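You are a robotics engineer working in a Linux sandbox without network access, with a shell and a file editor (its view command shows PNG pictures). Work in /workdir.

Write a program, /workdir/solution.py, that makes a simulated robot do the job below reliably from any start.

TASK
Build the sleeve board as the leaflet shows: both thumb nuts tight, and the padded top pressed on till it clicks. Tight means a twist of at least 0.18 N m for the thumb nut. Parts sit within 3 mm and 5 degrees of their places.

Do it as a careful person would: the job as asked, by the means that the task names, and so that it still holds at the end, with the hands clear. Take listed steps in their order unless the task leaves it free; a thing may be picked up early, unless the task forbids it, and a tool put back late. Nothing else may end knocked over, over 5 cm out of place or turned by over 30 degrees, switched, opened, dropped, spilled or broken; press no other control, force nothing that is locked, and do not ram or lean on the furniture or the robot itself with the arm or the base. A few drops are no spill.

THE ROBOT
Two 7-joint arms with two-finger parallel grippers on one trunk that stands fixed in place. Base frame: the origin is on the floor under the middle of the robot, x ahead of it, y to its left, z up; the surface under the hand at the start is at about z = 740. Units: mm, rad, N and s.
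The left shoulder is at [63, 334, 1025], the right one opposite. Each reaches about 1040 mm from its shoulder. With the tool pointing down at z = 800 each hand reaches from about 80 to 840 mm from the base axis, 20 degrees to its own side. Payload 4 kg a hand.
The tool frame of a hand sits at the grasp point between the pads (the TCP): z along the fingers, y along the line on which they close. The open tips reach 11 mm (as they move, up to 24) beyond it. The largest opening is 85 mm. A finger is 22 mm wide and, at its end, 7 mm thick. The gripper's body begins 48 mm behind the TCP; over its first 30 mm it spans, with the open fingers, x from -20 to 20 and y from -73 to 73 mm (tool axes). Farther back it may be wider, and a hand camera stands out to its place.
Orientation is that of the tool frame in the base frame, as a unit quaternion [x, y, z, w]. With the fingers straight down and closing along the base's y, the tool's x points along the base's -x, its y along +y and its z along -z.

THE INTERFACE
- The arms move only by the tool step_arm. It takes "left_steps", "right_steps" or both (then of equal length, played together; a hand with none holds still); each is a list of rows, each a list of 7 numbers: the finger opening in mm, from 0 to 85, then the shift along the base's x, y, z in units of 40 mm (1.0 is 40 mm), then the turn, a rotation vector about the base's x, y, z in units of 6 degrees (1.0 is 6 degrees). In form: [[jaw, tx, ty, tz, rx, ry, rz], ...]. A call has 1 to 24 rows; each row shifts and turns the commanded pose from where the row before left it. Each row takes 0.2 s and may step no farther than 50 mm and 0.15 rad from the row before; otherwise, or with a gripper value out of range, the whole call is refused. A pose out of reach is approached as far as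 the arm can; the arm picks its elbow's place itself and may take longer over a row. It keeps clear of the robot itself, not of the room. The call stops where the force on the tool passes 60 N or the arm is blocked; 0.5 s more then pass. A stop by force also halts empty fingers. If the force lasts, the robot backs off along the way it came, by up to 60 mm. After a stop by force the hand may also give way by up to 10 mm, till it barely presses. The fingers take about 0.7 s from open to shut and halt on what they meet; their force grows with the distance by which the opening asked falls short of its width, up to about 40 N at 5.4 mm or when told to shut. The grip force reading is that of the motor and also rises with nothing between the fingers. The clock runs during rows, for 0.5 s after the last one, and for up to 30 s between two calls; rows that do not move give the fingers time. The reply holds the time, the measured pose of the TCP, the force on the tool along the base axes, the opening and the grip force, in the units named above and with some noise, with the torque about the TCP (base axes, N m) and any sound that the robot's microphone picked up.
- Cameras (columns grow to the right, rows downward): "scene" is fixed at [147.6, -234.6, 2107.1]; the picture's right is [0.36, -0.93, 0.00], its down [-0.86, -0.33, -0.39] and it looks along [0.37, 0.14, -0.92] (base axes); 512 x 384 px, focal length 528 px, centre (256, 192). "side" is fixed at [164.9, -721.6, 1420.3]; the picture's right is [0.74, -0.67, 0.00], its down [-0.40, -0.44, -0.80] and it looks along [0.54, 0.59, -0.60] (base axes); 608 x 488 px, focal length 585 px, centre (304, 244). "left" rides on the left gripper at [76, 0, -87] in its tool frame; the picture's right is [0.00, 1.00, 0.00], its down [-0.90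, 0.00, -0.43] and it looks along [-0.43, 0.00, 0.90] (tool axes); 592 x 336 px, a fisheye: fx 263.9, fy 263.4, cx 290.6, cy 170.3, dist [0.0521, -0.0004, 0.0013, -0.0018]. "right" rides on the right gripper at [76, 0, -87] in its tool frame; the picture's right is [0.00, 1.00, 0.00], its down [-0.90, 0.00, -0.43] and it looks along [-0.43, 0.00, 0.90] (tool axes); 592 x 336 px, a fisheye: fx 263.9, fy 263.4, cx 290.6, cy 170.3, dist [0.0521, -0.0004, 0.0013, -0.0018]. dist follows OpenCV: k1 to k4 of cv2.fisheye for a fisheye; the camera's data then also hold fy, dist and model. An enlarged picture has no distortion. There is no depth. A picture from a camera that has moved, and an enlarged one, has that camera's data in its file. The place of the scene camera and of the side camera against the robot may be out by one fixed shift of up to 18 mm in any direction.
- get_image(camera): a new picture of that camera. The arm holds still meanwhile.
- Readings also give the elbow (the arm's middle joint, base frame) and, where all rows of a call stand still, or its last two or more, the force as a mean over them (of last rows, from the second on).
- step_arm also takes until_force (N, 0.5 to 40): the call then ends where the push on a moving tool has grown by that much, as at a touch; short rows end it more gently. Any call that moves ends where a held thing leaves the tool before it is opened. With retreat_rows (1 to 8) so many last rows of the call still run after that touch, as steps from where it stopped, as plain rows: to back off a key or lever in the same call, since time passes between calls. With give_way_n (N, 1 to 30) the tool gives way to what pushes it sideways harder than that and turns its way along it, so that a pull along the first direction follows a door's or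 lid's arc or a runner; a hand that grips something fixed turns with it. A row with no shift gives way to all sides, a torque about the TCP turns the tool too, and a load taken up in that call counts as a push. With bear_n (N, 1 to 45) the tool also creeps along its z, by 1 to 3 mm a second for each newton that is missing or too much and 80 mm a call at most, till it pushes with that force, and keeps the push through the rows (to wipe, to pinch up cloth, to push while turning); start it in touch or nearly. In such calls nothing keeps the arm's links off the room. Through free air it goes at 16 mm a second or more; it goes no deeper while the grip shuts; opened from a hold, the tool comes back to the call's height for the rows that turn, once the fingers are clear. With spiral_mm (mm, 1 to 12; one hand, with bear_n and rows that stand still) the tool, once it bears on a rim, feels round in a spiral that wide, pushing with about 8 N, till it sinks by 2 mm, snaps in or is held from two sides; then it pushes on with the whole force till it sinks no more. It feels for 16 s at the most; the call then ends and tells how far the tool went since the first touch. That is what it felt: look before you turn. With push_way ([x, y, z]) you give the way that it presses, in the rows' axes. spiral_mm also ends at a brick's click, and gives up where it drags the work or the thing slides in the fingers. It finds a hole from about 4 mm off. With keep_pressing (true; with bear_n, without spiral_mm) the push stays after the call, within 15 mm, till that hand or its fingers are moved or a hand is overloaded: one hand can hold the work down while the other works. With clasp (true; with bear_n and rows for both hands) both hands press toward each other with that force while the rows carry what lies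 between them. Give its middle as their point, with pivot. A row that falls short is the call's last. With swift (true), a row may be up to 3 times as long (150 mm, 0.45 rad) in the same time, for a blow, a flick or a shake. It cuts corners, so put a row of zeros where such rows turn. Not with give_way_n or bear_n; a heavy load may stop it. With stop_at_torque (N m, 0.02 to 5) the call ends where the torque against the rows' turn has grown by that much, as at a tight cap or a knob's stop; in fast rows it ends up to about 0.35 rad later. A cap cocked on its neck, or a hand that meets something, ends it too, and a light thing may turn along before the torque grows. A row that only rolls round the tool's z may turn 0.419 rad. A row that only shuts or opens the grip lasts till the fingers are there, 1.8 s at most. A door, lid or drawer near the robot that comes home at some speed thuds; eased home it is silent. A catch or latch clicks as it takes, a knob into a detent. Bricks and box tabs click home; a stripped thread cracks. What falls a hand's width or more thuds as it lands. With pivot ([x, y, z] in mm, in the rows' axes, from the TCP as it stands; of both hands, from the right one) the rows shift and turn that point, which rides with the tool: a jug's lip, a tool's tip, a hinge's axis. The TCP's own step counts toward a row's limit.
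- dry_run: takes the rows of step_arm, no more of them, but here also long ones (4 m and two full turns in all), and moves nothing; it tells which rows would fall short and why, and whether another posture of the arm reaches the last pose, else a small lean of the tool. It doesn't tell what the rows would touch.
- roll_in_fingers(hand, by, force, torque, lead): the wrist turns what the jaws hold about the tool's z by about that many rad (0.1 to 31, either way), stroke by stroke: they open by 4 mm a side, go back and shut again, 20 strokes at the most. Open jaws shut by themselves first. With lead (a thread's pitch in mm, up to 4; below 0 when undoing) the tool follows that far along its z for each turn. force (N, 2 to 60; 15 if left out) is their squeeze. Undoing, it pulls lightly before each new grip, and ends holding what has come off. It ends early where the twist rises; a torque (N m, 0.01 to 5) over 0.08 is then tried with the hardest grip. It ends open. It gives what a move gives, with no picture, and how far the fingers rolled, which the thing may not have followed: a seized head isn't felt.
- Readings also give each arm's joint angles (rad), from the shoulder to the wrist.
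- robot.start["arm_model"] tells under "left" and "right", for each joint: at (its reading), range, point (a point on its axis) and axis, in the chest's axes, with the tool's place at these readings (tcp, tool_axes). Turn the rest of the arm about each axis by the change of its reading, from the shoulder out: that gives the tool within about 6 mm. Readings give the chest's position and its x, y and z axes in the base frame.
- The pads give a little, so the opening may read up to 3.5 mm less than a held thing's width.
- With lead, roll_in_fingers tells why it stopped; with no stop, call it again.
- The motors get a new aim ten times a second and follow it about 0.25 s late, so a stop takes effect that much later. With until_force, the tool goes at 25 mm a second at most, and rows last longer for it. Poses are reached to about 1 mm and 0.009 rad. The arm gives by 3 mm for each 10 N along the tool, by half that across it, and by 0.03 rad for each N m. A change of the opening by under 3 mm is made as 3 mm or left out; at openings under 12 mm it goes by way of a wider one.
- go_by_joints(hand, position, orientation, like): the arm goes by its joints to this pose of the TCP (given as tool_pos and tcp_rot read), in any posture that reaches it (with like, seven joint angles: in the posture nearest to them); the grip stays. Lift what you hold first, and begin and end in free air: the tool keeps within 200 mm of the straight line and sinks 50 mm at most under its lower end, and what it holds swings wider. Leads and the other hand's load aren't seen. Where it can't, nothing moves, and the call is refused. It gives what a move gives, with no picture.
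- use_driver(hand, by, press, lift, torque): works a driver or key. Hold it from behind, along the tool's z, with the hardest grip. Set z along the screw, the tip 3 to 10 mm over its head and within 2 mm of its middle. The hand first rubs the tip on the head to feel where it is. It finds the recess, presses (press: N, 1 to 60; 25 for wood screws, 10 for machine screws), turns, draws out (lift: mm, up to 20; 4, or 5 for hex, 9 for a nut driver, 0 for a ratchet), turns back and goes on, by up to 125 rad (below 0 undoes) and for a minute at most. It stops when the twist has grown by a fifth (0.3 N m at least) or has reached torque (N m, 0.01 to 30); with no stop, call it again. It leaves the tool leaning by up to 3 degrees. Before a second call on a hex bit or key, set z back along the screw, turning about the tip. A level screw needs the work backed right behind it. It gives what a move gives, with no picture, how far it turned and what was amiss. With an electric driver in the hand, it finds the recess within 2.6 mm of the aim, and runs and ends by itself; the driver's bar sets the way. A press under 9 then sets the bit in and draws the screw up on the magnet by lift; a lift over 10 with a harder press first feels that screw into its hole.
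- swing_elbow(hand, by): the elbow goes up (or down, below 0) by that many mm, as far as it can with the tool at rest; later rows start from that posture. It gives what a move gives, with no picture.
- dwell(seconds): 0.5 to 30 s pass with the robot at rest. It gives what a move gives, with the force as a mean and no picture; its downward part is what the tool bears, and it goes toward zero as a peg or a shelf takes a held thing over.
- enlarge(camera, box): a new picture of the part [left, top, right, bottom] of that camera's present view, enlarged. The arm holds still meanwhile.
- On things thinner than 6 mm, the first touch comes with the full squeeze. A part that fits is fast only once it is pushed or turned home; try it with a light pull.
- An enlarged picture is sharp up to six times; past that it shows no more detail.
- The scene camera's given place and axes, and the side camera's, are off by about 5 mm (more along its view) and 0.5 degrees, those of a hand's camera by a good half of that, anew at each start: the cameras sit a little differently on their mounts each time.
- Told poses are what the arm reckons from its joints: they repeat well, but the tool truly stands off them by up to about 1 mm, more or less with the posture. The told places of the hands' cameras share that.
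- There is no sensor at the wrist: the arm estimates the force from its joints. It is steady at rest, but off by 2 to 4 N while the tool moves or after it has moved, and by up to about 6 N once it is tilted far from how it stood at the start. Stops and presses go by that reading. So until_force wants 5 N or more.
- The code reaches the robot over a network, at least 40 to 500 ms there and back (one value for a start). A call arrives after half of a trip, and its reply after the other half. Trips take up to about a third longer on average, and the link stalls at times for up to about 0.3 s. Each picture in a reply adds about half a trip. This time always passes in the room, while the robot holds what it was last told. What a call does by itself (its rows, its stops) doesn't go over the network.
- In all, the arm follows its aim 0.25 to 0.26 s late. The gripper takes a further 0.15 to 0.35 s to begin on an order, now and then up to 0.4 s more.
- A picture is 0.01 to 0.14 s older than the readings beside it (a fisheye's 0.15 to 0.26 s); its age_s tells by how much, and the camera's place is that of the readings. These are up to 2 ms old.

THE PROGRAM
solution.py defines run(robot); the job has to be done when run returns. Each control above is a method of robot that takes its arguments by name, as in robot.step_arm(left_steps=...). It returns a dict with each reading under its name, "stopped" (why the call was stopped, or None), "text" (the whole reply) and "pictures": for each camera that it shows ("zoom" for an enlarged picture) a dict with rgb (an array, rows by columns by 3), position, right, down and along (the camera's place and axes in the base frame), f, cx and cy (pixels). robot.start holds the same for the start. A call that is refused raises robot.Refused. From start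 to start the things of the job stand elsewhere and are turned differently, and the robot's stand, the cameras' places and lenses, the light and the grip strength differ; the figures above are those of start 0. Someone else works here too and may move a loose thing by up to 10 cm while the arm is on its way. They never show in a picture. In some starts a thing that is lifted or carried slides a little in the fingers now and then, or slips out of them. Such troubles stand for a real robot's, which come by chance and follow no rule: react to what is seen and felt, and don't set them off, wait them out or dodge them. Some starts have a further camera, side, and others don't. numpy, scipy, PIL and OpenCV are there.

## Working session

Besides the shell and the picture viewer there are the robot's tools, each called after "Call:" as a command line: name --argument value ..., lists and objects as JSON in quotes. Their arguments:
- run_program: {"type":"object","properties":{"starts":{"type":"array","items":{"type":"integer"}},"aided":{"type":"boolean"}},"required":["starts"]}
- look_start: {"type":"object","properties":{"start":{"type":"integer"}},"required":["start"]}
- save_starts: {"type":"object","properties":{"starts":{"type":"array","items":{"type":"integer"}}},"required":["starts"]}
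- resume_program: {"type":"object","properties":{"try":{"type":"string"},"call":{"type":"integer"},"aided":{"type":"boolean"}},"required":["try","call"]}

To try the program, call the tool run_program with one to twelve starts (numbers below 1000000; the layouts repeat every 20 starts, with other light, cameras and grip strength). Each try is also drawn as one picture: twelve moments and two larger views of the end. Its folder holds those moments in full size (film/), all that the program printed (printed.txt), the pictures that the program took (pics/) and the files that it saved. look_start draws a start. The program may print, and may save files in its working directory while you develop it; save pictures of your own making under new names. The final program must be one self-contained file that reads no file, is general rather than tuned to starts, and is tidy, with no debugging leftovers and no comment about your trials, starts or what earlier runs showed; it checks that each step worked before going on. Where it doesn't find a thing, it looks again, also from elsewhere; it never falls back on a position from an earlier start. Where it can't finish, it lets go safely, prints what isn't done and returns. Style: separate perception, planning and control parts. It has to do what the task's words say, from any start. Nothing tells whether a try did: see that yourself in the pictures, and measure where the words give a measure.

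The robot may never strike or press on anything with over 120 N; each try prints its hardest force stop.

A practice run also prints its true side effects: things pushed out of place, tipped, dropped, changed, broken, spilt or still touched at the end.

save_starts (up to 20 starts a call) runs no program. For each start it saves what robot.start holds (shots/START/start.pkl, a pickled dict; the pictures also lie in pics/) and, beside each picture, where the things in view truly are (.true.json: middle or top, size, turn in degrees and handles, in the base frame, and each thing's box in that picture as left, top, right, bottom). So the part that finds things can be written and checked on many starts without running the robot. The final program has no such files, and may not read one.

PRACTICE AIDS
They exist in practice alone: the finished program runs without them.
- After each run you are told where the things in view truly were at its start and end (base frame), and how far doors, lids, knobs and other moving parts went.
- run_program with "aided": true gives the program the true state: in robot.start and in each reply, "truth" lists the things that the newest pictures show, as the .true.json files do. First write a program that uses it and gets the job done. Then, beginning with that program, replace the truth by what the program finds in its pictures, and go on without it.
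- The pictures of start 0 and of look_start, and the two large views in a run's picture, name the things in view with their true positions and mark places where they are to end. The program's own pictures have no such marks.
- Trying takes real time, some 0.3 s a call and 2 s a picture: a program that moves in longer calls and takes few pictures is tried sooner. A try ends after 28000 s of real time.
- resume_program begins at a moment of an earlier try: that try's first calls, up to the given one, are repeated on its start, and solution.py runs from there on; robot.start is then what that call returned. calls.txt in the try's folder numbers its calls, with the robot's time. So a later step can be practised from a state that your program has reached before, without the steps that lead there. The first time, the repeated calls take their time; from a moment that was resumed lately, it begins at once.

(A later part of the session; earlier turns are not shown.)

```bash
cd /workdir && ls && wc -l src/*.py && cat src/a_head.py && cat my/build.sh
```

```text
my
pics
runs
shots
solution.py
src
src_009
start0
  225 src/a_head.py
  260 src/b_fit.py
  141 src/c_spot.py
  165 src/d_plan.py
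  279 src/e_hand.py
  398 src/f_job.py
 1468 total
"""Builds the sleeve board: posts, arm, washers, thumb nuts and padded top, in the leaflet's order.

The file has four parts: geometry (frames and the shapes of the parts), perception (finding and
measuring parts in pictures), planning (reach, grips and free room) and control (the hands and
the steps of the job). Lengths are in mm and angles in rad.
"""
import itertools
from contextlib import suppress
from functools import partial

import cv2
import numpy as np
from scipy.ndimage import gaussian_filter1d
from scipy.optimize import least_squares
from scipy.spatial.transform import Rotation

# ======================================================================================
# Geometry
# ======================================================================================

UP = np.array([0.0, 0.0, 1.0])

TABLE_Z = 740.0
TRAY_Z = TABLE_Z + 6.0
PIN_Z = TABLE_Z + 14.0          # the washers lie on pins
BATTEN_Z = TABLE_Z + 20.0       # the long parts lie on battens
BASE_Z = TABLE_Z + 18.0
POST_Z = BASE_Z + 77.0
ARM_Z = POST_Z + 14.0
WASHER_Z = ARM_Z + 3.0
NUT_Z = WASHER_Z + 13.0
TOP_Z = ARM_Z + 26.0
BOLT_Z = TABLE_Z + 127.0

BOLTS_ON_BASE = (15.0, 130.0)   # along each board, from its middle towards its wide end
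BOLT_HOLES = (17.5, 132.5)
PEG_HOLES = (75.0, -117.0)
PEG_LENGTH = 10.0
CLEAR_Z = TOP_Z + 12.0          # what is carried above this height clears all on the table
PITCH = 1.0


def wrap(angle):
    return (angle + np.pi) % (2 * np.pi) - np.pi


def direction(yaw):
    return np.array([np.cos(yaw), np.sin(yaw), 0.0])


def turn(vector):
    return Rotation.from_rotvec(vector).as_matrix()


def turn_between(first, second):
    """The rotation vector that takes the axes `first` to the axes `second`."""
    return Rotation.from_matrix(second @ first.T).as_rotvec()


class Pose:
    """A rigid frame: its origin `at`, and its `axes` as columns."""

    def __init__(self, at, axes=None):
        self.at = np.array(at, float)
        self.axes = np.eye(3) if axes is None else np.array(axes, float)

    @staticmethod
    def level(at, yaw=0.0):
        return Pose(at, turn(yaw * UP))

    def __matmul__(self, other):
        return Pose(self.point(other.at), self.axes @ other.axes)

    def inverse(self):
        return Pose(-self.axes.T @ self.at, self.axes.T)

    def point(self, local):
        return np.asarray(local, float) @ self.axes.T + self.at

    def local(self, point):
        return (np.asarray(point, float) - self.at) @ self.axes

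    def shifted(self, shift):
        return Pose(self.at + shift, self.axes)

    def at_height(self, z):
        return Pose([self.at[0], self.at[1], z], self.axes)

    def along(self, x, z):
        """The point at x along this frame, set to the height z."""
        return np.r_[self.point([x, 0, 0])[:2], z]

    def moved(self, twist):
        """Shifted by twist[:3] and turned about its origin by twist[3:]."""
        return Pose(self.at + twist[:3], turn(twist[3:]) @ self.axes)

    def spun(self, angle):
        return Pose(self.at, turn(angle * UP) @ self.axes)

    @property
    def yaw(self):
        return np.arctan2(self.axes[1, 0], self.axes[0, 0])

    @property
    def tilt(self):
        return np.arccos(np.clip(self.axes[2, 2], -1, 1))


def pose_through(points, stations, z):
    """The level pose at height z that has these two points at these places along its x."""
    way = (points[1] - points[0]) * np.sign(stations[1] - stations[0])
    yaw = np.arctan2(way[1], way[0])
    return Pose.level(np.mean(points, 0) - np.mean(stations) * direction(yaw), yaw).at_height(z)


def ring(radius, z, count, x=0.0):
    """Points and tangents of a level circle."""
    angle = np.linspace(0, 2 * np.pi, count, endpoint=False)
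    cos, sin = np.cos(angle), np.sin(angle)
    return np.c_[x + radius * cos, radius * sin, np.full(count, z)], np.c_[-sin, cos, 0 * cos]


class Round:
    """A turned part. Its origin is the middle of its top face.

    `rings` are the (radius, z) of edges that are seen all round from above. Of `skirts` only the
    near half is seen, and of `brows` the far one. `walls` are the (radius, z, z) of its cylinders.
    """
    tint, stripes = None, ()

    def __init__(self, name, radius, height, rings, skirts=(), brows=(), walls=()):
        self.name, self.radius, self.height = name, radius, height
        self.rings, self.skirts, self.brows, self.walls = rings, skirts, brows, walls

    def edges(self, eye):
        """Points and tangents of the edges seen from `eye`, and which are the tinted outline."""
        parts = [ring(r, z, int(24 + 2 * r)) for r, z in self.rings]
        for halves, near, count in ((self.skirts, True, 24), (self.brows, False, 54)):
            for r, z in halves:
                points, tangents = ring(r, z, int(count + 2 * r))
                seen = (points[:, :2] @ eye[:2] > r * r) == near
                parts.append((points[seen], tangents[seen]))
        distance, bearing = np.hypot(eye[0], eye[1]), np.arctan2(eye[1], eye[0])
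        for r, upper, lower in self.walls:
            if distance > 1.5 * r:
                z = np.arange(upper, lower, -max(1.0, (upper - lower) / 14))
                for side in (-1, 1):
                    foot = r * direction(bearing + side * np.arccos(r / distance))
                    parts.append((foot + np.outer(z, UP), np.tile(UP, (len(z), 1))))
        points, tangents = (np.vstack(column) for column in zip(*parts))
        return points, tangents, np.zeros(len(points), bool)


class Board:
    """A long part with rounded corners. Its origin is the middle of its top face, x to its wide end.

    `profile` lists the (inset, z) of its side from top to bottom, `holes` their (x, radius) and
    `stripes` the x of light lines across its face. `tint` weighs the log colours so that the
    board stands out from what is round it.
    """

    def __init__(self, name, length, widths, corners, profile, tint, holes=(), stripes=()):
        self.name, self.length, self.widths, self.holes = name, length, widths, holes
        self.stripes = np.array([(x, y, 0.0) for x in stripes for y in (-13.5, -4.5, 4.5, 13.5)])
        self.profile, self.tint = np.array(profile, float), np.array(tint, np.float32)
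        self.height = -self.profile[-1, 1]
        self.outline, self.normals = self._trace(corners)

    def width_at(self, x):
        return np.interp(x, [-self.length / 2, self.length / 2], self.widths)

    def outside(self, pose, points):
        """How far points lie outside the board at this pose, seen from above; below zero inside."""
        x, y = np.moveaxis(pose.local(points)[..., :2], -1, 0)
        return np.maximum(np.abs(x) - self.length / 2, np.abs(y) - self.width_at(x) / 2)

    def _trace(self, corners, spacing=4.0):
        taper = np.arctan((self.widths[1] - self.widths[0]) / 2 / self.length)
        narrow, wide = corners
        x_narrow, x_wide = narrow - self.length / 2, self.length / 2 - wide
        y_narrow, y_wide = self.width_at(x_narrow) / 2 - narrow, self.width_at(x_wide) / 2 - wide
        side = np.pi / 2 + taper
        arcs = [(x_wide, y_wide, wide, 0, side), (x_narrow, y_narrow, narrow, side, np.pi),
                (x_narrow, -y_narrow, narrow, np.pi, 2 * np.pi - side),
                (x_wide, -y_wide, wide, -side, 0)]
        knots = []
        for x, y, r, start, end in arcs + arcs[:1]:
            knots += [(x + r * np.cos(a), y + r * np.sin(a), np.cos(a), np.sin(a))
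                      for a in np.linspace(start, end, 24)]
        knots = np.array(knots[:4 * 24 + 1])
        run = np.r_[0, np.cumsum(np.linalg.norm(np.diff(knots[:, :2], axis=0), axis=1))]
        even = np.column_stack([np.interp(np.arange(0, run[-1], spacing), run, k) for k in knots.T])
        return even[:, :2], even[:, 2:]

    def edges(self, eye):
        """Points and tangents of the edges seen from `eye`, and which are the tinted outline."""
        outward = ((self.outline - eye[:2]) * self.normals).sum(1)
        slope = (outward[:, None] - self.profile[:, 0]) / (eye[2] - self.profile[:, 1])
        inset, z = self.profile[slope.argmax(1)].T
        parts = [(np.c_[self.outline - inset[:, None] * self.normals, z],
                  np.c_[-self.normals[:, 1], self.normals[:, 0], 0 * z])]
        parts += [ring(r, 0.0, 20, x) for x, r in self.holes]
        points, tangents = (np.vstack(column) for column in zip(*parts))
        return points, tangents, np.arange(len(points)) < len(z)


WOODEN = (1.0, -1.0, 0.0)
BLUE = (-0.8, 0.0, 0.8)

POST = Round("post", 18.0, 75.0, rings=[(17.2, 0), (18, -0.8), (5.6, 0), (3.6, -2)],
             skirts=[(18, -12), (18, -74.2)], walls=[(18, -1, -12), (18, -64, -74)])
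WASHER = Round("washer", 12.0, 3.0, rings=[(11.6, 0), (4.1, 0), (3.5, -0.6)], skirts=[(12, -2.6)])
NUT = Round("thumb nut", 13.0, 13.0, rings=[(12, 0), (13, -1), (4.35, 0), (3.35, -1)],
            skirts=[(13, -12)], walls=[(13, -1, -12)])
BOLT = Round("bolt", 3.0, 20.0, rings=[(2, 0)], brows=[(2.97, -1.5)], walls=[(2.97, -2, -10)])
PEG_HOLE = Round("peg hole", 4.3, 0.0, rings=[(4.3, 0)])
BASE = Board("base", 340.0, (110.0, 110.0), (20.0, 20.0), [(1, 0), (0, -1), (0, -18)], WOODEN)
ARM = Board("arm", 365.0, (45.0, 70.0), (20.0, 22.0), [(1, 0), (0, -1), (0, -14)], WOODEN,
            holes=[(x, 3.55) for x in BOLT_HOLES] + [(x, PEG_HOLE.radius) for x in PEG_HOLES])
TOP = Board("padded top", 365.0, (45.0, 70.0), (20.0, 22.0), [(4.1, 0), (1, -4), (0, -8), (0, -26)], BLUE,
            stripes=[60.0 * (k // 5) + 12.22 * (k % 5) - 140.7 for k in range(-1, 26)])

LYING_Z = {POST: TRAY_Z + POST.height, WASHER: PIN_Z + WASHER.height, NUT: TRAY_Z + NUT.height,
           ARM: BATTEN_Z + ARM.height, TOP: BATTEN_Z + TOP.height}
SEATED_Z = {POST: POST_Z, ARM: ARM_Z, WASHER: WASHER_Z, NUT: NUT_Z, TOP: TOP_Z}
#!/bin/sh
# usage: build.sh [extra dev files]; "final" builds without tracing
cd /workdir
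if [ "$1" = final ]; then cat src/[a-f]_*.py > solution.py; else cat src/[a-f]_*.py "$@" my/trace.py > solution.py; fi
python3 -c "import solution" && python3 -m pyflakes solution.py 2>/dev/null; rm -rf __pycache__
```

```bash
cd /workdir && cat src/b_fit.py
```

```text
# ======================================================================================
# Perception
# ======================================================================================

GOOD_FIT = 0.6      # the share of a shape's lines that a picture has to show


class View:
    """A picture with its camera.

    `mount` is how the camera truly sits against its told place, `table_colour` the hue that the
    table has in this camera, and `blockers` are (pose, low, high) boxes that stand in the way.
    """

    def __init__(self, picture, mount=None, table_colour=None, blockers=()):
        self.picture, self.blockers = picture, list(blockers)
        self.told = Pose(picture["position"],
                         np.column_stack([picture[k] for k in ("right", "down", "along")]))
        self.camera = self.told if mount is None else self.told @ mount
        self.rgb = np.asarray(picture["rgb"], np.float32)
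        self.log = np.log(self.rgb + 15.0)
        self.table_colour = table_colour
        self._tensors = {}

    def project(self, points):
        """Pixel coordinates of points; those behind the camera fall far outside the picture."""
        lens, local = self.picture, self.camera.local(points)
        if lens.get("model") == "fisheye":
            off = np.hypot(local[..., 0], local[..., 1]) + 1e-9
            angle = np.arctan2(off, local[..., 2])
            bent = angle * np.polyval(np.r_[lens["dist"][::-1], 1.0], angle ** 2)
            flat = local[..., :2] * (bent / off)[..., None]
            flat[angle > 1.1] = 99.0
        else:
            flat = local[..., :2] / np.maximum(local[..., 2:], 1e-3)
        return flat * (lens["f"], lens.get("fy", lens["f"])) + (lens["cx"] - 0.5, lens["cy"] - 0.5)

    def inside(self, pixels, margin=0.0):
        rows, columns = self.rgb.shape[:2]
        return ((pixels >= margin) & (pixels <= np.array([columns, rows]) - 1 - margin)).all(-1)

    def sees(self, points, margin=0.0):
        """Which points lie in the picture with no blocker before them."""
        seen = self.inside(self.project(points), margin)
        for pose, low, high in self.blockers:
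            eye = pose.local(self.camera.at)
            ray = pose.local(points) - eye + 1e-9
            first, second = (low - eye) / ray, (high - eye) / ray
            enter, leave = np.minimum(first, second).max(-1), np.maximum(first, second).min(-1)
            seen &= ~((enter < leave) & (leave > 0) & (enter < 1))
        return seen

    def scale(self, point):
        """Pixels to a millimetre at this point."""
        return self.picture["f"] / np.linalg.norm(point - self.camera.at)

    def hues(self, points):
        """Redness (red over green), warmth (green over blue) and lightness, against the table's."""
        red, green, blue = np.moveaxis(sample(self.log, self.project(points)), -1, 0)
        hues = np.stack([red - green, green - blue, (red + green + blue) / 3], -1)
        if self.table_colour is None:
            table = level_grid([550, 0, TABLE_Z], (250, 500), 10).reshape(-1, 3)
            self.table_colour = np.zeros(3)
            found = self.hues(table[self.sees(table)])
            self.table_colour = np.median(found[found[:, 0] < np.percentile(found[:, 0], 50)], 0)
        return hues - self.table_colour

    def tensor(self, blur):
        """The colour gradient's tensor (xx, xy, yy) at every pixel."""
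        if blur not in self._tensors:
            self._tensors[blur] = gradient_tensor(self.log, blur)
        return self._tensors[blur]


def sample(image, pixels):
    shape = pixels.shape[:-1]
    flat = np.clip(pixels, -1e4, 1e4).astype(np.float32).reshape(-1, 2)
    count, width = len(flat), 1024
    flat = np.pad(flat, ((0, -count % width), (0, 0))).reshape(-1, width, 2)
    values = cv2.remap(image, flat, None, cv2.INTER_LINEAR, borderMode=cv2.BORDER_REPLICATE)
    return values.reshape(flat.shape[0] * width, -1)[:count].reshape(shape + image.shape[2:])


def gradient_tensor(image, blur):
    """Scaled so that a sharp step of height h gives about h squared across it."""
    smooth = cv2.GaussianBlur(image, (0, 0), blur)
    gx, gy = (cv2.Sobel(smooth, -1, 1 - k, k, scale=2.5 * np.hypot(blur, 1.0) / 8) for k in (0, 1))
    return np.dstack([(gx * gx).mean(2), (gx * gy).mean(2), (gy * gy).mean(2)])


def image_normals(view, points, tangents):
    along = view.project(points + 0.1 * tangents) - view.project(points)
    return along[:, ::-1] * [-1, 1] / (np.linalg.norm(along, axis=1, keepdims=True) + 1e-12)


def edge_pixels(view, shape, pose):
    """The shape's edges at this pose: points, their pixels and image normals, and outline flags."""
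    points, tangents, outline = shape.edges(pose.local(view.camera.at))
    points = pose.point(points)
    return points, view.project(points), image_normals(view, points, tangents @ pose.axes.T), outline


def summit(before, here, after):
    """Where a peak lies between three samples, counted from the middle one."""
    return np.clip((before - after) / (2 * np.minimum(before + after - 2 * here, -1e-6)), -1, 1)


def nearest_edges(view, shape, pixels, normals, outline, reach):
    """For each edge point: how far along its normal the picture's edge lies, and its contrast."""
    step = 0.5
    offsets = np.arange(-reach - 3, reach + 3 + step, step)
    sideways = np.c_[normals[:, 1], -normals[:, 0]]
    line = pixels[:, None] + offsets[:, None] * normals[:, None]
    colour = np.mean([sample(view.rgb, line + k * sideways[:, None]) for k in (-1.5, 0, 1.5)], 0)
    rise = (colour[:, 4:] - colour[:, :-4])[:, 4:-4]
    level = (colour[:, 12:] + colour[:, :-12]).mean(2) / 2 + 15.0
    slope = np.sqrt((rise ** 2).mean(2))
    contrast = slope / level
    if shape.tint is not None:
        tint = np.log(colour + 15.0) @ shape.tint
        drop = tint[:, :-12] - tint[:, 12:]
        contrast = np.where(outline[:, None], contrast * np.clip(drop / 0.05 - 0.4, 0, 1), contrast)
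    offsets = offsets[6:-6]
    before, here, after = slope[:, :-2], slope[:, 1:-1], slope[:, 2:]
    peak = (here >= before) & (here > after)
    contrast = contrast[:, 1:-1] * peak
    merit = contrast / (contrast + 0.15) * np.exp(-(offsets[1:-1] / reach) ** 2)
    rows, best = np.arange(len(pixels)), merit.argmax(1)
    return offsets[1:-1][best] + step * summit(before, here, after)[rows, best], contrast[rows, best]


def nearest_stripes(view, shape, pose):
    """The stripes' points in sight, where the picture has each of them, and its contrast."""
    step = 0.25
    patch = level_grid([0, 0, 0], (7.5, 4.5), step)[:, ::2] @ pose.axes.T
    points = pose.point(shape.stripes)
    points = points[view.sees(points[:, None, None] + patch[15:-1:15, ::9]).all((1, 2))]
    if not len(points):
        return points, points, np.zeros(0)
    red = sample(view.log, view.project(points[:, None, None] + patch))[..., 0].mean(2)
    ridge = -25 * gaussian_filter1d(red - red.mean(1, keepdims=True), 5, order=2)[:, 11:-11]
    rows, best = np.arange(len(points)), ridge[:, 1:-1].argmax(1) + 1
    before, here, after = (ridge[rows, best + k] for k in (-1, 0, 1))
    shifts = step * (best - ridge.shape[1] // 2 + summit(before, here, after))
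    return points, points + np.outer(shifts, pose.axes[:, 0]), np.maximum(here, 0)


def compare(view, shape, pose, reach):
    """The shape's lines in sight: points, image normals, the picture's offsets and contrasts."""
    points, pixels, normals, outline = edge_pixels(view, shape, pose)
    gaps, contrast = nearest_edges(view, shape, pixels, normals, outline, reach)
    lines = [column[view.sees(points, 4)] for column in (points, normals, gaps, contrast)]
    if len(shape.stripes):
        points, found, contrast = nearest_stripes(view, shape, pose)
        normals = image_normals(view, points, pose.axes[:, 1])
        gaps = ((view.project(found) - view.project(points)) * normals).sum(1)
        lines = [np.concatenate(pair) for pair in zip(lines, (points, normals, gaps, contrast))]
    return lines


def freedom(x=0.0, y=0.0, z=0.0, roll=0.0, pitch=0.0, yaw=0.0, axes=np.eye(3)):
    """Twists along and about these axes, each as large as the doubt about it."""
    twists = np.kron(np.eye(2), axes.T) * np.array([x, y, z, roll, pitch, yaw])[:, None]
    return twists[twists.any(1)]


def displaced(points, centre, twists):
    """The points after each of these small twists about the centre."""
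    return points + twists[:, None, :3] + np.cross(twists[:, None, 3:], points - centre)


def search(view, shape, pose, free, keep):
    """The poses within the twists `free` at which the shape's edges lie best on the picture's."""
    points, _, normals, _ = edge_pixels(view, shape, pose)
    if len(shape.stripes):
        borders = pose.point(shape.stripes + np.outer((-1) ** np.arange(len(shape.stripes)), [1.2, 0, 0]))
        points, normals = np.r_[points, borders], np.r_[normals, image_normals(view, borders, pose.axes[:, 1])]
    points, normals = (column[view.sees(points)] for column in (points, normals))
    if not len(points):
        return [pose]
    spans = np.abs(((view.project(displaced(points, pose.at, free)) - view.project(points)) * normals).sum(2))
    for blur in (1.5, 2.0, 3.0, 4.0, 6.0):
        counts = (np.percentile(spans, 90, axis=1) / (1.2 * blur) + 0.5).astype(int)
        if np.prod(2 * counts + 1.0) * len(points) < 3e6:
            break
    cells = np.indices(2 * counts + 1).reshape(len(counts), -1).T - counts
    twists = cells / np.maximum(counts, 1) @ free
    pixels = view.project(displaced(points, pose.at, twists))
    xx, xy, yy = np.moveaxis(sample(view.tensor(blur), pixels), -1, 0)
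    across = xx * normals[:, 0] ** 2 + 2 * xy * normals.prod(1) + yy * normals[:, 1] ** 2
    contrast = np.maximum(2 * across - xx - yy, 0) ** 0.5
    score = (contrast / (contrast + 0.12) * view.inside(pixels)).mean(1)
    poses = []
    for _ in range(keep):
        best = score.argmax()
        poses += [pose.moved(twists[best])] * bool(score[best] >= 0)
        score[np.abs(cells - cells[best]).max(1) < 5] = -1
    return poses


def refine(view, shape, start, free, reaches=(8, 5, 3, 2, 2)):
    """Fits the shape to the picture's lines. Returns its pose and the share of lines that agree."""
    amounts = np.zeros(len(free))
    for reach in reaches + (None,):
        pose = start.moved(amounts @ free)
        points, normals, gaps, contrast = compare(view, shape, pose, reach or 2)
        if len(points) < 15:
            return pose, 0.0
        if reach is None:
            return pose, float(np.mean((np.abs(gaps) < 1.2) & (contrast > 0.04)))
        nudged = view.project(displaced(points, pose.at, 1e-2 * free))
        slopes = 1e2 * ((nudged - view.project(points)) * normals).sum(2).T
        change = np.zeros(len(free))
        for tolerance in (reach, reach / 2, reach / 4):
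            weights = contrast ** 2 / (contrast ** 2 + 0.08 ** 2)
            weights = weights / (1 + ((gaps - slopes @ change) / tolerance) ** 2) ** 2
            change = np.linalg.solve(slopes.T * weights @ slopes + np.eye(len(free)),
                                     slopes.T * weights @ gaps - amounts)
        amounts = amounts + change


def best_fit(fits):
    return max(fits, key=lambda fit: fit[-1])


def measure(view, shape, guess, free, keep=3):
    """The shape's pose within the twists `free` of the guess, and the fit's quality from 0 to 1."""
    return best_fit(refine(view, shape, start, free) for start in search(view, shape, guess, free, keep))


def measure_upright(view, shape, guess, doubt, z_doubt=0.0):
    """Measures an upright round part whose top lies within `doubt` of `guess`."""
    return measure(view, shape, Pose(guess), freedom(x=doubt, y=doubt, z=z_doubt))


def solve_mount(sightings, heights):
    """How a hand camera sits, from marks of known height seen from several sides.

    A sighting is (told camera pose, mark number, the mark in the camera's frame).
    Returns the mount, the marks' places and the miss of each sighting in mm.
    """
    def mount_of(x):
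        return Pose(x[:3], turn(x[3:6]))

    def misses(x):
        marks = x[6:].reshape(-1, 3)
        found = np.array([(told @ mount_of(x)).local(marks[k]) for told, k, _ in sightings])
        return np.cross(found, rays)

    def residuals(x):
        return np.r_[misses(x).ravel() / 0.2, x[:3] / 6.0, x[3:6] / 0.006, (x[8::3] - heights) / 0.2]

    rays = np.array([seen / np.linalg.norm(seen) for _, _, seen in sightings])
    places = np.zeros((len(heights), 3))
    for told, k, seen in sightings:
        places[k] = told.point(seen)
    x = least_squares(residuals, np.r_[np.zeros(6), places.ravel()], loss="soft_l1", x_scale="jac").x
    return mount_of(x), x[6:].reshape(-1, 3), np.linalg.norm(misses(x), axis=1)
```

```bash
cd /workdir && cat src/c_spot.py src/d_plan.py
```

```text
def level_grid(middle, half, step):
    """Points of a level plane: rows along x and columns along y."""
    x, y = (np.arange(-(h // step), h // step + 1) * step for h in half)
    return np.dstack(np.meshgrid(x, y, [0.0], indexing="ij")) + np.asarray(middle, float)


def is_wood(hues):
    return (np.abs(hues[..., 0] - 0.32) < 0.14) & (np.abs(hues[..., 1] - 0.33) < 0.22)


def is_table(hues):
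    return (np.abs(hues[..., 0]) < 0.09) & (np.abs(hues[..., 1]) < 0.11) & (hues[..., 2] > -0.7)


def is_cloth(hues):
    return (hues[..., 1] + 0.12 * np.minimum(-hues[..., 2], 0.5) < -0.21) & (hues[..., 2] > -0.9)


def peaks(score, count, apart):
    """The places of the highest peaks, at least `apart` cells from each other."""
    score = score.copy()
    for _ in range(count):
        row, column = np.unravel_index(score.argmax(), score.shape)
        yield score[row, column], row, column
        cv2.circle(score, (int(column), int(row)), int(apart), -9.0, -1)


def spot_board(view, shape, z, base=None, step=4.0):
    """Where a board of this shape lies best in a wide picture, with a score of up to 1.

    The wood of the `base`, where that is given, is not taken for the board's.
    """
    points = level_grid([620, 0, z], (520, 800), step)
    hues = cv2.GaussianBlur(view.hues(points).astype(np.float32), (0, 0), 1.0 if shape is TOP else 0.3)
    evidence = np.where(is_cloth(hues) if shape is TOP else is_wood(hues), 1.0, -1.0)
    evidence = (evidence * view.sees(points)).astype(np.float32)
    if base is not None and shape is ARM:
        evidence[BASE.outside(base, points) < 20] = 0.0
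    around = level_grid([0, 0, 0], (200, 200), step)
    best = (-1.0, None)
    for yaw in np.radians(np.arange(0, 180 if shape is BASE else 360, 3)):
        outside = shape.outside(Pose.level([0, 0, 0], yaw), around)
        body, band = outside < 0, (outside > 0) & (outside < 18)
        kernel = (body / body.sum() - band / band.sum()).astype(np.float32) / 2
        score, row, column = next(peaks(cv2.filter2D(evidence, -1, kernel, borderType=0), 1, 1))
        if score > best[0]:
            best = (score, Pose.level(points[row, column], yaw))
    return best[1], float(best[0])


def measure_board(view, shape, guess, slide=12.0):
    """Measures a board that lies near `guess`, either way round, and up to `slide` along from it."""
    free = freedom(x=slide, y=10, z=1, yaw=0.06, axes=guess.axes)
    return best_fit(measure(view, shape, guess.spun(spin), free) for spin in (0, np.pi))


def measure_loose_board(view, shape, guess):
    """Measures a board that shows near `guess`, but may lie higher, lower or aslant."""
    ray = (guess.at - view.camera.at) / (guess.at - view.camera.at)[2]
    free = np.vstack([freedom(x=12, y=10, roll=0.05, pitch=0.15, yaw=0.06, axes=guess.axes), np.r_[25 * ray, 0, 0, 0]])
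    level = measure_board(view, shape, guess)
    pose, quality = best_fit(measure(view, shape, guess.spun(spin), free, 6) for spin in (0, np.pi))
    return (pose, quality) if quality > level[1] + 0.05 else level


def spot_round(view, shape, z, middle, half, count, step=1.0):
    """Places at height z where a picture shows the part's face: two circles, one inside the other."""
    points = level_grid([middle[0], middle[1], z], half, step)
    tensor = gradient_tensor(sample(view.log, view.project(points)), 0.8)
    tensor /= (np.sqrt(tensor[..., 0] + tensor[..., 2]) + 0.15)[..., None] ** 2
    tensor *= view.sees(points)[..., None]
    around = level_grid([0, 0, 0], (shape.radius + 3,) * 2, step)
    radius, twice = np.linalg.norm(around, axis=2), 2 * np.arctan2(around[..., 0], around[..., 1])
    score = 1.0
    for circle in (shape.radius - 0.4, shape.rings[-1][0] + 0.3):
        weight = np.exp(-((radius - circle) / 0.8) ** 2)
        weight /= weight.sum()
        radial = (cv2.filter2D(tensor[..., 0] - tensor[..., 2], -1, weight * np.cos(twice))
                  + cv2.filter2D(2 * tensor[..., 1], -1, weight * np.sin(twice)))
        score = score * np.sqrt(np.maximum(radial, 0))
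    return [(float(s), points[row, column]) for s, row, column in peaks(score, count, shape.radius / step)]


def looks_brass(view, top):
    """Whether the part with this top is yellow. Its face may glare white, so its side counts too."""
    face, side = ring(8.5, 0, 24)[0], ring(12.5, -8, 48)[0]
    side = side[side @ (view.camera.at - top) > np.percentile(side @ (view.camera.at - top), 65)]
    return np.median(view.hues(top + face)[:, 1]) > 0.12 or np.median(view.hues(top + side)[:, 1]) > 0.45


def identify(view, guess, doubt):
    """Which round part lies with its top near `guess`: its shape, pose and the fit's quality."""
    fits = []
    for shape in (POST, WASHER, NUT):
        z = LYING_Z[shape]
        if abs(z - guess[2]) < 20:
            ray = guess - view.camera.at
            pose, quality = measure_upright(view, shape, guess + ray * (z - guess[2]) / ray[2], doubt, 10.0)
            miscoloured = shape is not POST and looks_brass(view, pose.at) != (shape is NUT)
            fits.append((shape, pose, quality - 0.2 * miscoloured))
    return max(fits, key=lambda fit: fit[2])


def spot_small_parts(view, middle, half):
    """The (shape, top) of the posts, washers and nuts that a picture shows in this area."""
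    found = []
    for shape in (POST, WASHER, NUT):
        for score, guess in spot_round(view, shape, LYING_Z[shape], middle, half, 5):
            if score > 0.2 and all(np.linalg.norm(guess - top) > 15 for _, top in found):
                kind, pose, quality = identify(view, guess, 3.0)
                if quality > 0.6:
                    found.append((kind, pose.at))
    return found


def measure_held(view, shape, hand, held):
    """Measures a part between the fingers, where it may have slid or swivelled from `held`."""
    long = isinstance(shape, Board)
    free = freedom(x=14, y=0.5, z=8, roll=0.01, pitch=0.08 if long else 0.3, yaw=0.01 * long, axes=hand.axes)
    fits = [refine(view, shape, hand @ held, free)]
    if long or fits[0][1] < 0.8:
        fits.append(measure(view, shape, hand @ held.shifted(-5 * UP), free, keep=6))
    if shape is TOP:
        found = best_fit(fits)[0]
        fits += [refine(view, shape, found.shifted(x * found.axes[:, 0]), free) for x in (-36, -24, -12, 12, 24, 36)]
    pose, quality = best_fit(fits)
    return hand.inverse() @ pose, quality


def free_room(view, base):
    """How far each point of the table is from anything but the base. Returns it as a function."""
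    seen, _ = measure_board(view, BASE, spot_board(view, BASE, BASE_Z)[0])
    step, half = 4.0, np.array([520.0, 800.0])
    points = level_grid([620, 0, TABLE_Z], half, step)
    shown = points + (seen.at - base.at)
    hues = cv2.GaussianBlur(view.hues(shown).astype(np.float32), (0, 0), 0.8)
    taken = ~(is_table(hues) & view.sees(shown)) & (BASE.outside(base, points) > 12)
    taken = cv2.morphologyEx(taken.astype(np.uint8), cv2.MORPH_OPEN, np.ones((5, 5), np.uint8))
    room = cv2.distanceTransform(1 - taken, cv2.DIST_L2, 5) * step
    return lambda places: sample(room, ((places - points[0, 0]) / step)[..., 1::-1])

# ======================================================================================
# Planning
# ======================================================================================

# A hand's pose is that of its grasp point, with z up the hand and y along the closing line.
# The hand's camera then sits on the side of -x and looks down towards +x.
TOOL_IN_HAND = np.diag([-1.0, 1.0, -1.0])
WRIST_HEIGHT = 309.5
REACH = 728.0
STIFFNESS = 2.5                                                     # N for each mm of push, at the most
DRAG_RADIUS = 130.0                                                 # of the base's friction on the table
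REST_PLACE = np.array([350.0, 560.0, 1000.0])                       # of the left hand; the right mirrors it
WAIT_PLACE = np.array([540.0, 430.0, 960.0])                        # the same, with something in the fingers
REST_JOINTS = np.array([-0.67, 0.2, 0.0, 1.85, 0.0, 1.1, 0.0])      # elbow up, no joint near its end


def fingertip_depth(opening):
    """How far the fingertips reach below the grasp point."""
    return np.interp(opening, [0, 24, 36, 60, 80, 85], [24.2, 23.9, 23.0, 19.1, 12.8, 11.0])


def gripper_boxes(opening):
    """The (low, high) corners of boxes that hold the gripper, in the hand's frame."""
    pad = opening / 2
    side = [([-12, pad - 0.3, -fingertip_depth(opening) - 0.5], [12, pad + 9, 18]),
            ([-16, pad + 3, 8], [16, 75, 48]), ([-21, 0.5 * pad, 26], [21, 75, 48])]
    boxes = [(np.array(low, float), np.array(high, float)) for low, high in side]
    boxes += [(low * [1, -1, 1], high * [1, -1, 1]) for low, high in boxes]
    return boxes + [(np.array([-22.0, -75, 52]), np.array([22.0, 75, 130]))]


def hand_pose(at, yaw, lean=0.0):
    """A positive lean tips the wrist towards the hand's x."""
    return Pose(at, turn(yaw * UP) @ turn([0, lean, 0]))


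def hand_yaw(pose):
    return np.arctan2(-pose.axes[0, 1], pose.axes[1, 1])


def squared(held):
    """A part's pose in the hand after the shutting pads have centred it and lined it up."""
    return Pose(held.at * [1, 0, 1], turn([0, np.arctan2(held.axes[0, 2], held.axes[2, 2]), 0]))


class Reach:
    """What one arm can reach, and which way its hand is best turned."""

    def __init__(self, shoulder):
        self.shoulder = np.array(shoulder, float)

    def heading(self, point):
        return np.arctan2(point[1] - self.shoulder[1], point[0] - self.shoulder[0])

    def easy_yaw(self, point):
        """The yaw that leaves the last joint in the middle of its range."""
        return self.heading(point) - np.pi

    def excess(self, pose):
        """By how much the pose lies out of reach; below zero within it."""
        return np.linalg.norm(pose.point(WRIST_HEIGHT * UP) - self.shoulder) - REACH

    def nearest(self, pose):
        """The pose, drawn level towards the shoulder till it is in reach."""
        offset = pose.point(WRIST_HEIGHT * UP) - self.shoulder
        over = np.hypot(*offset[:2]) - np.sqrt(max(REACH ** 2 - offset[2] ** 2, 0))
        return pose.shifted(-max(over, 0) * direction(self.heading(self.shoulder + offset)))

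    def ceiling(self, pose):
        """The greatest height to which the pose can rise straight up."""
        offset = pose.point(WRIST_HEIGHT * UP) - self.shoulder
        return pose.at[2] - offset[2] + np.sqrt(max(REACH ** 2 - offset[:2] @ offset[:2], 0))

    def way_up(self, pose, z):
        """Poses that lead from this one to the height z, straight up for as long as the arm can."""
        straight = pose.at_height(max(min(z, self.ceiling(pose)), pose.at[2]))
        return [straight, self.nearest(straight.at_height(z))] if straight.at[2] < z else [straight]

    def survey_pose(self, point, z=1050.0, ahead=40.0):
        """A pose from which the hand's camera has the table round this point in view."""
        yaw = self.easy_yaw(point) + np.copysign(np.pi / 2, self.shoulder[1])
        return self.nearest(hand_pose(np.r_[point[:2], z] - ahead * direction(yaw), yaw))

    def grip(self, centre, yaw, tips_z, width):
        """The hand's pose round `centre`, with the least lean that leaves it room to lift."""
        sense = np.sign(np.cos(yaw - self.easy_yaw(centre)))
        for lean in sense * np.radians(np.arange(0, 22, 1.0)):
            axis = hand_pose(centre, yaw, lean).axes[:, 2]
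            z = tips_z + fingertip_depth(width) * np.cos(lean) + 11 * abs(np.sin(lean))
            pose = hand_pose(centre + axis * (z - centre[2]) / axis[2], yaw, lean)
            if self.ceiling(pose) > z + 45:
                return pose
        return None

    def carrying_yaw(self, top, held):
        """A yaw at which the hand can hold a round part upright with its top at this point."""
        yaws = self.easy_yaw(top) + np.radians([0, 90, -90, 150, -150])
        return min(yaws, key=lambda yaw: max(self.excess(Pose.level(top, yaw) @ held.inverse()), 0))


def is_workable(base, left, right, margin=0.0):
    """Whether the left hand reaches both bolts and the right one can lay boards on this base."""
    over_bolts = [Pose(base.along(x, CLEAR_Z + 62)) for x in BOLTS_ON_BASE]
    over_middle = Pose(base.along(BOLTS_ON_BASE[0], CLEAR_Z + 32))
    return (max(left.excess(pose) for pose in over_bolts) < -2 - margin
            and right.excess(over_middle) < -25 - margin
            and abs(wrap(base.yaw - right.heading(base.at))) > 0.33 + 0.008 * margin)


def trail(base, bolt_x, shift, twist, steps=8):
    """The poses of the base as it is drawn by one bolt and trails behind that like a cart.

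    The fingers' friction on the bolt adds `twist`, in rad for each mm.
    """
    lever = bolt_x + DRAG_RADIUS ** 2 / bolt_x
    poses = [base]
    for _ in range(steps):
        yaw = poses[-1].yaw + (poses[-1].axes[:, 1] @ shift / lever + twist * np.linalg.norm(shift)) / steps
        poses.append(Pose.level(poses[-1].along(bolt_x, BASE_Z) + shift / steps - bolt_x * direction(yaw), yaw))
    return poses[1:]


def plan_base_move(base, room, left, right):
    """The shortest pull that makes the base workable and touches nothing: a bolt and the base's poses."""
    outline = np.c_[BASE.outline[::2], np.zeros(len(BASE.outline[::2]))]
    needed = np.minimum(room(base.point(outline)) - 3, 20)
    shifts = level_grid([-80, 0, 0], (160, 160), 10.0).reshape(-1, 3)
    for shift, k, twist in itertools.product(sorted(shifts, key=np.linalg.norm), (0, 1), (0, -0.002, 0.002)):
        poses = trail(base, BOLTS_ON_BASE[k], shift, twist)
        if is_workable(poses[-1], left, right, margin=10.0) and all(
                (room(pose.point(outline)) >= needed).all() for pose in poses):
            return k, poses
    return None


def seat_on(base, shape):
    """Where the arm or the padded top belongs on this base."""
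    return base.shifted((BOLTS_ON_BASE[0] - BOLT_HOLES[0]) * base.axes[:, 0]).at_height(SEATED_Z[shape])


def base_under(board):
    return Pose.level(board.along(BOLT_HOLES[0] - BOLTS_ON_BASE[0], BASE_Z), board.yaw)


def base_with_bolt_at(base, k, point):
    """The base with its bolt k brought to this point and the other one moved as little as can be."""
    bolts = [base.along(x, BASE_Z) for x in BOLTS_ON_BASE]
    bolts[k] = np.r_[point[:2], BASE_Z]
    turned = pose_through(bolts, BOLTS_ON_BASE, BASE_Z)
    return turned.shifted(bolts[k] - turned.along(BOLTS_ON_BASE[k], BASE_Z))


def entry_height(shape):
    """The height of a part's top face as it begins to go on."""
    return TOP_Z + PEG_LENGTH if shape is TOP else BOLT_Z + shape.height


def has_entered(shape, part, seat):
    """Whether a part is far enough on, at both of its ends, to find its seat when let go."""
    stations, depth = {POST: ((-8, 8), 30.0), WASHER: ((-5, 5), 2.0), NUT: ((-5, 5), 4.0),
                       ARM: (BOLT_HOLES, 5.0), TOP: (PEG_HOLES, 5.0)}[shape]
    ends = np.outer(stations, [1, 0, 0])
    aside = np.linalg.norm((part.point(ends) - seat.point(ends))[:, :2], axis=1)
    return aside.max() < 7.0 and part.point(ends)[:, 2].max() < entry_height(shape) - depth
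```

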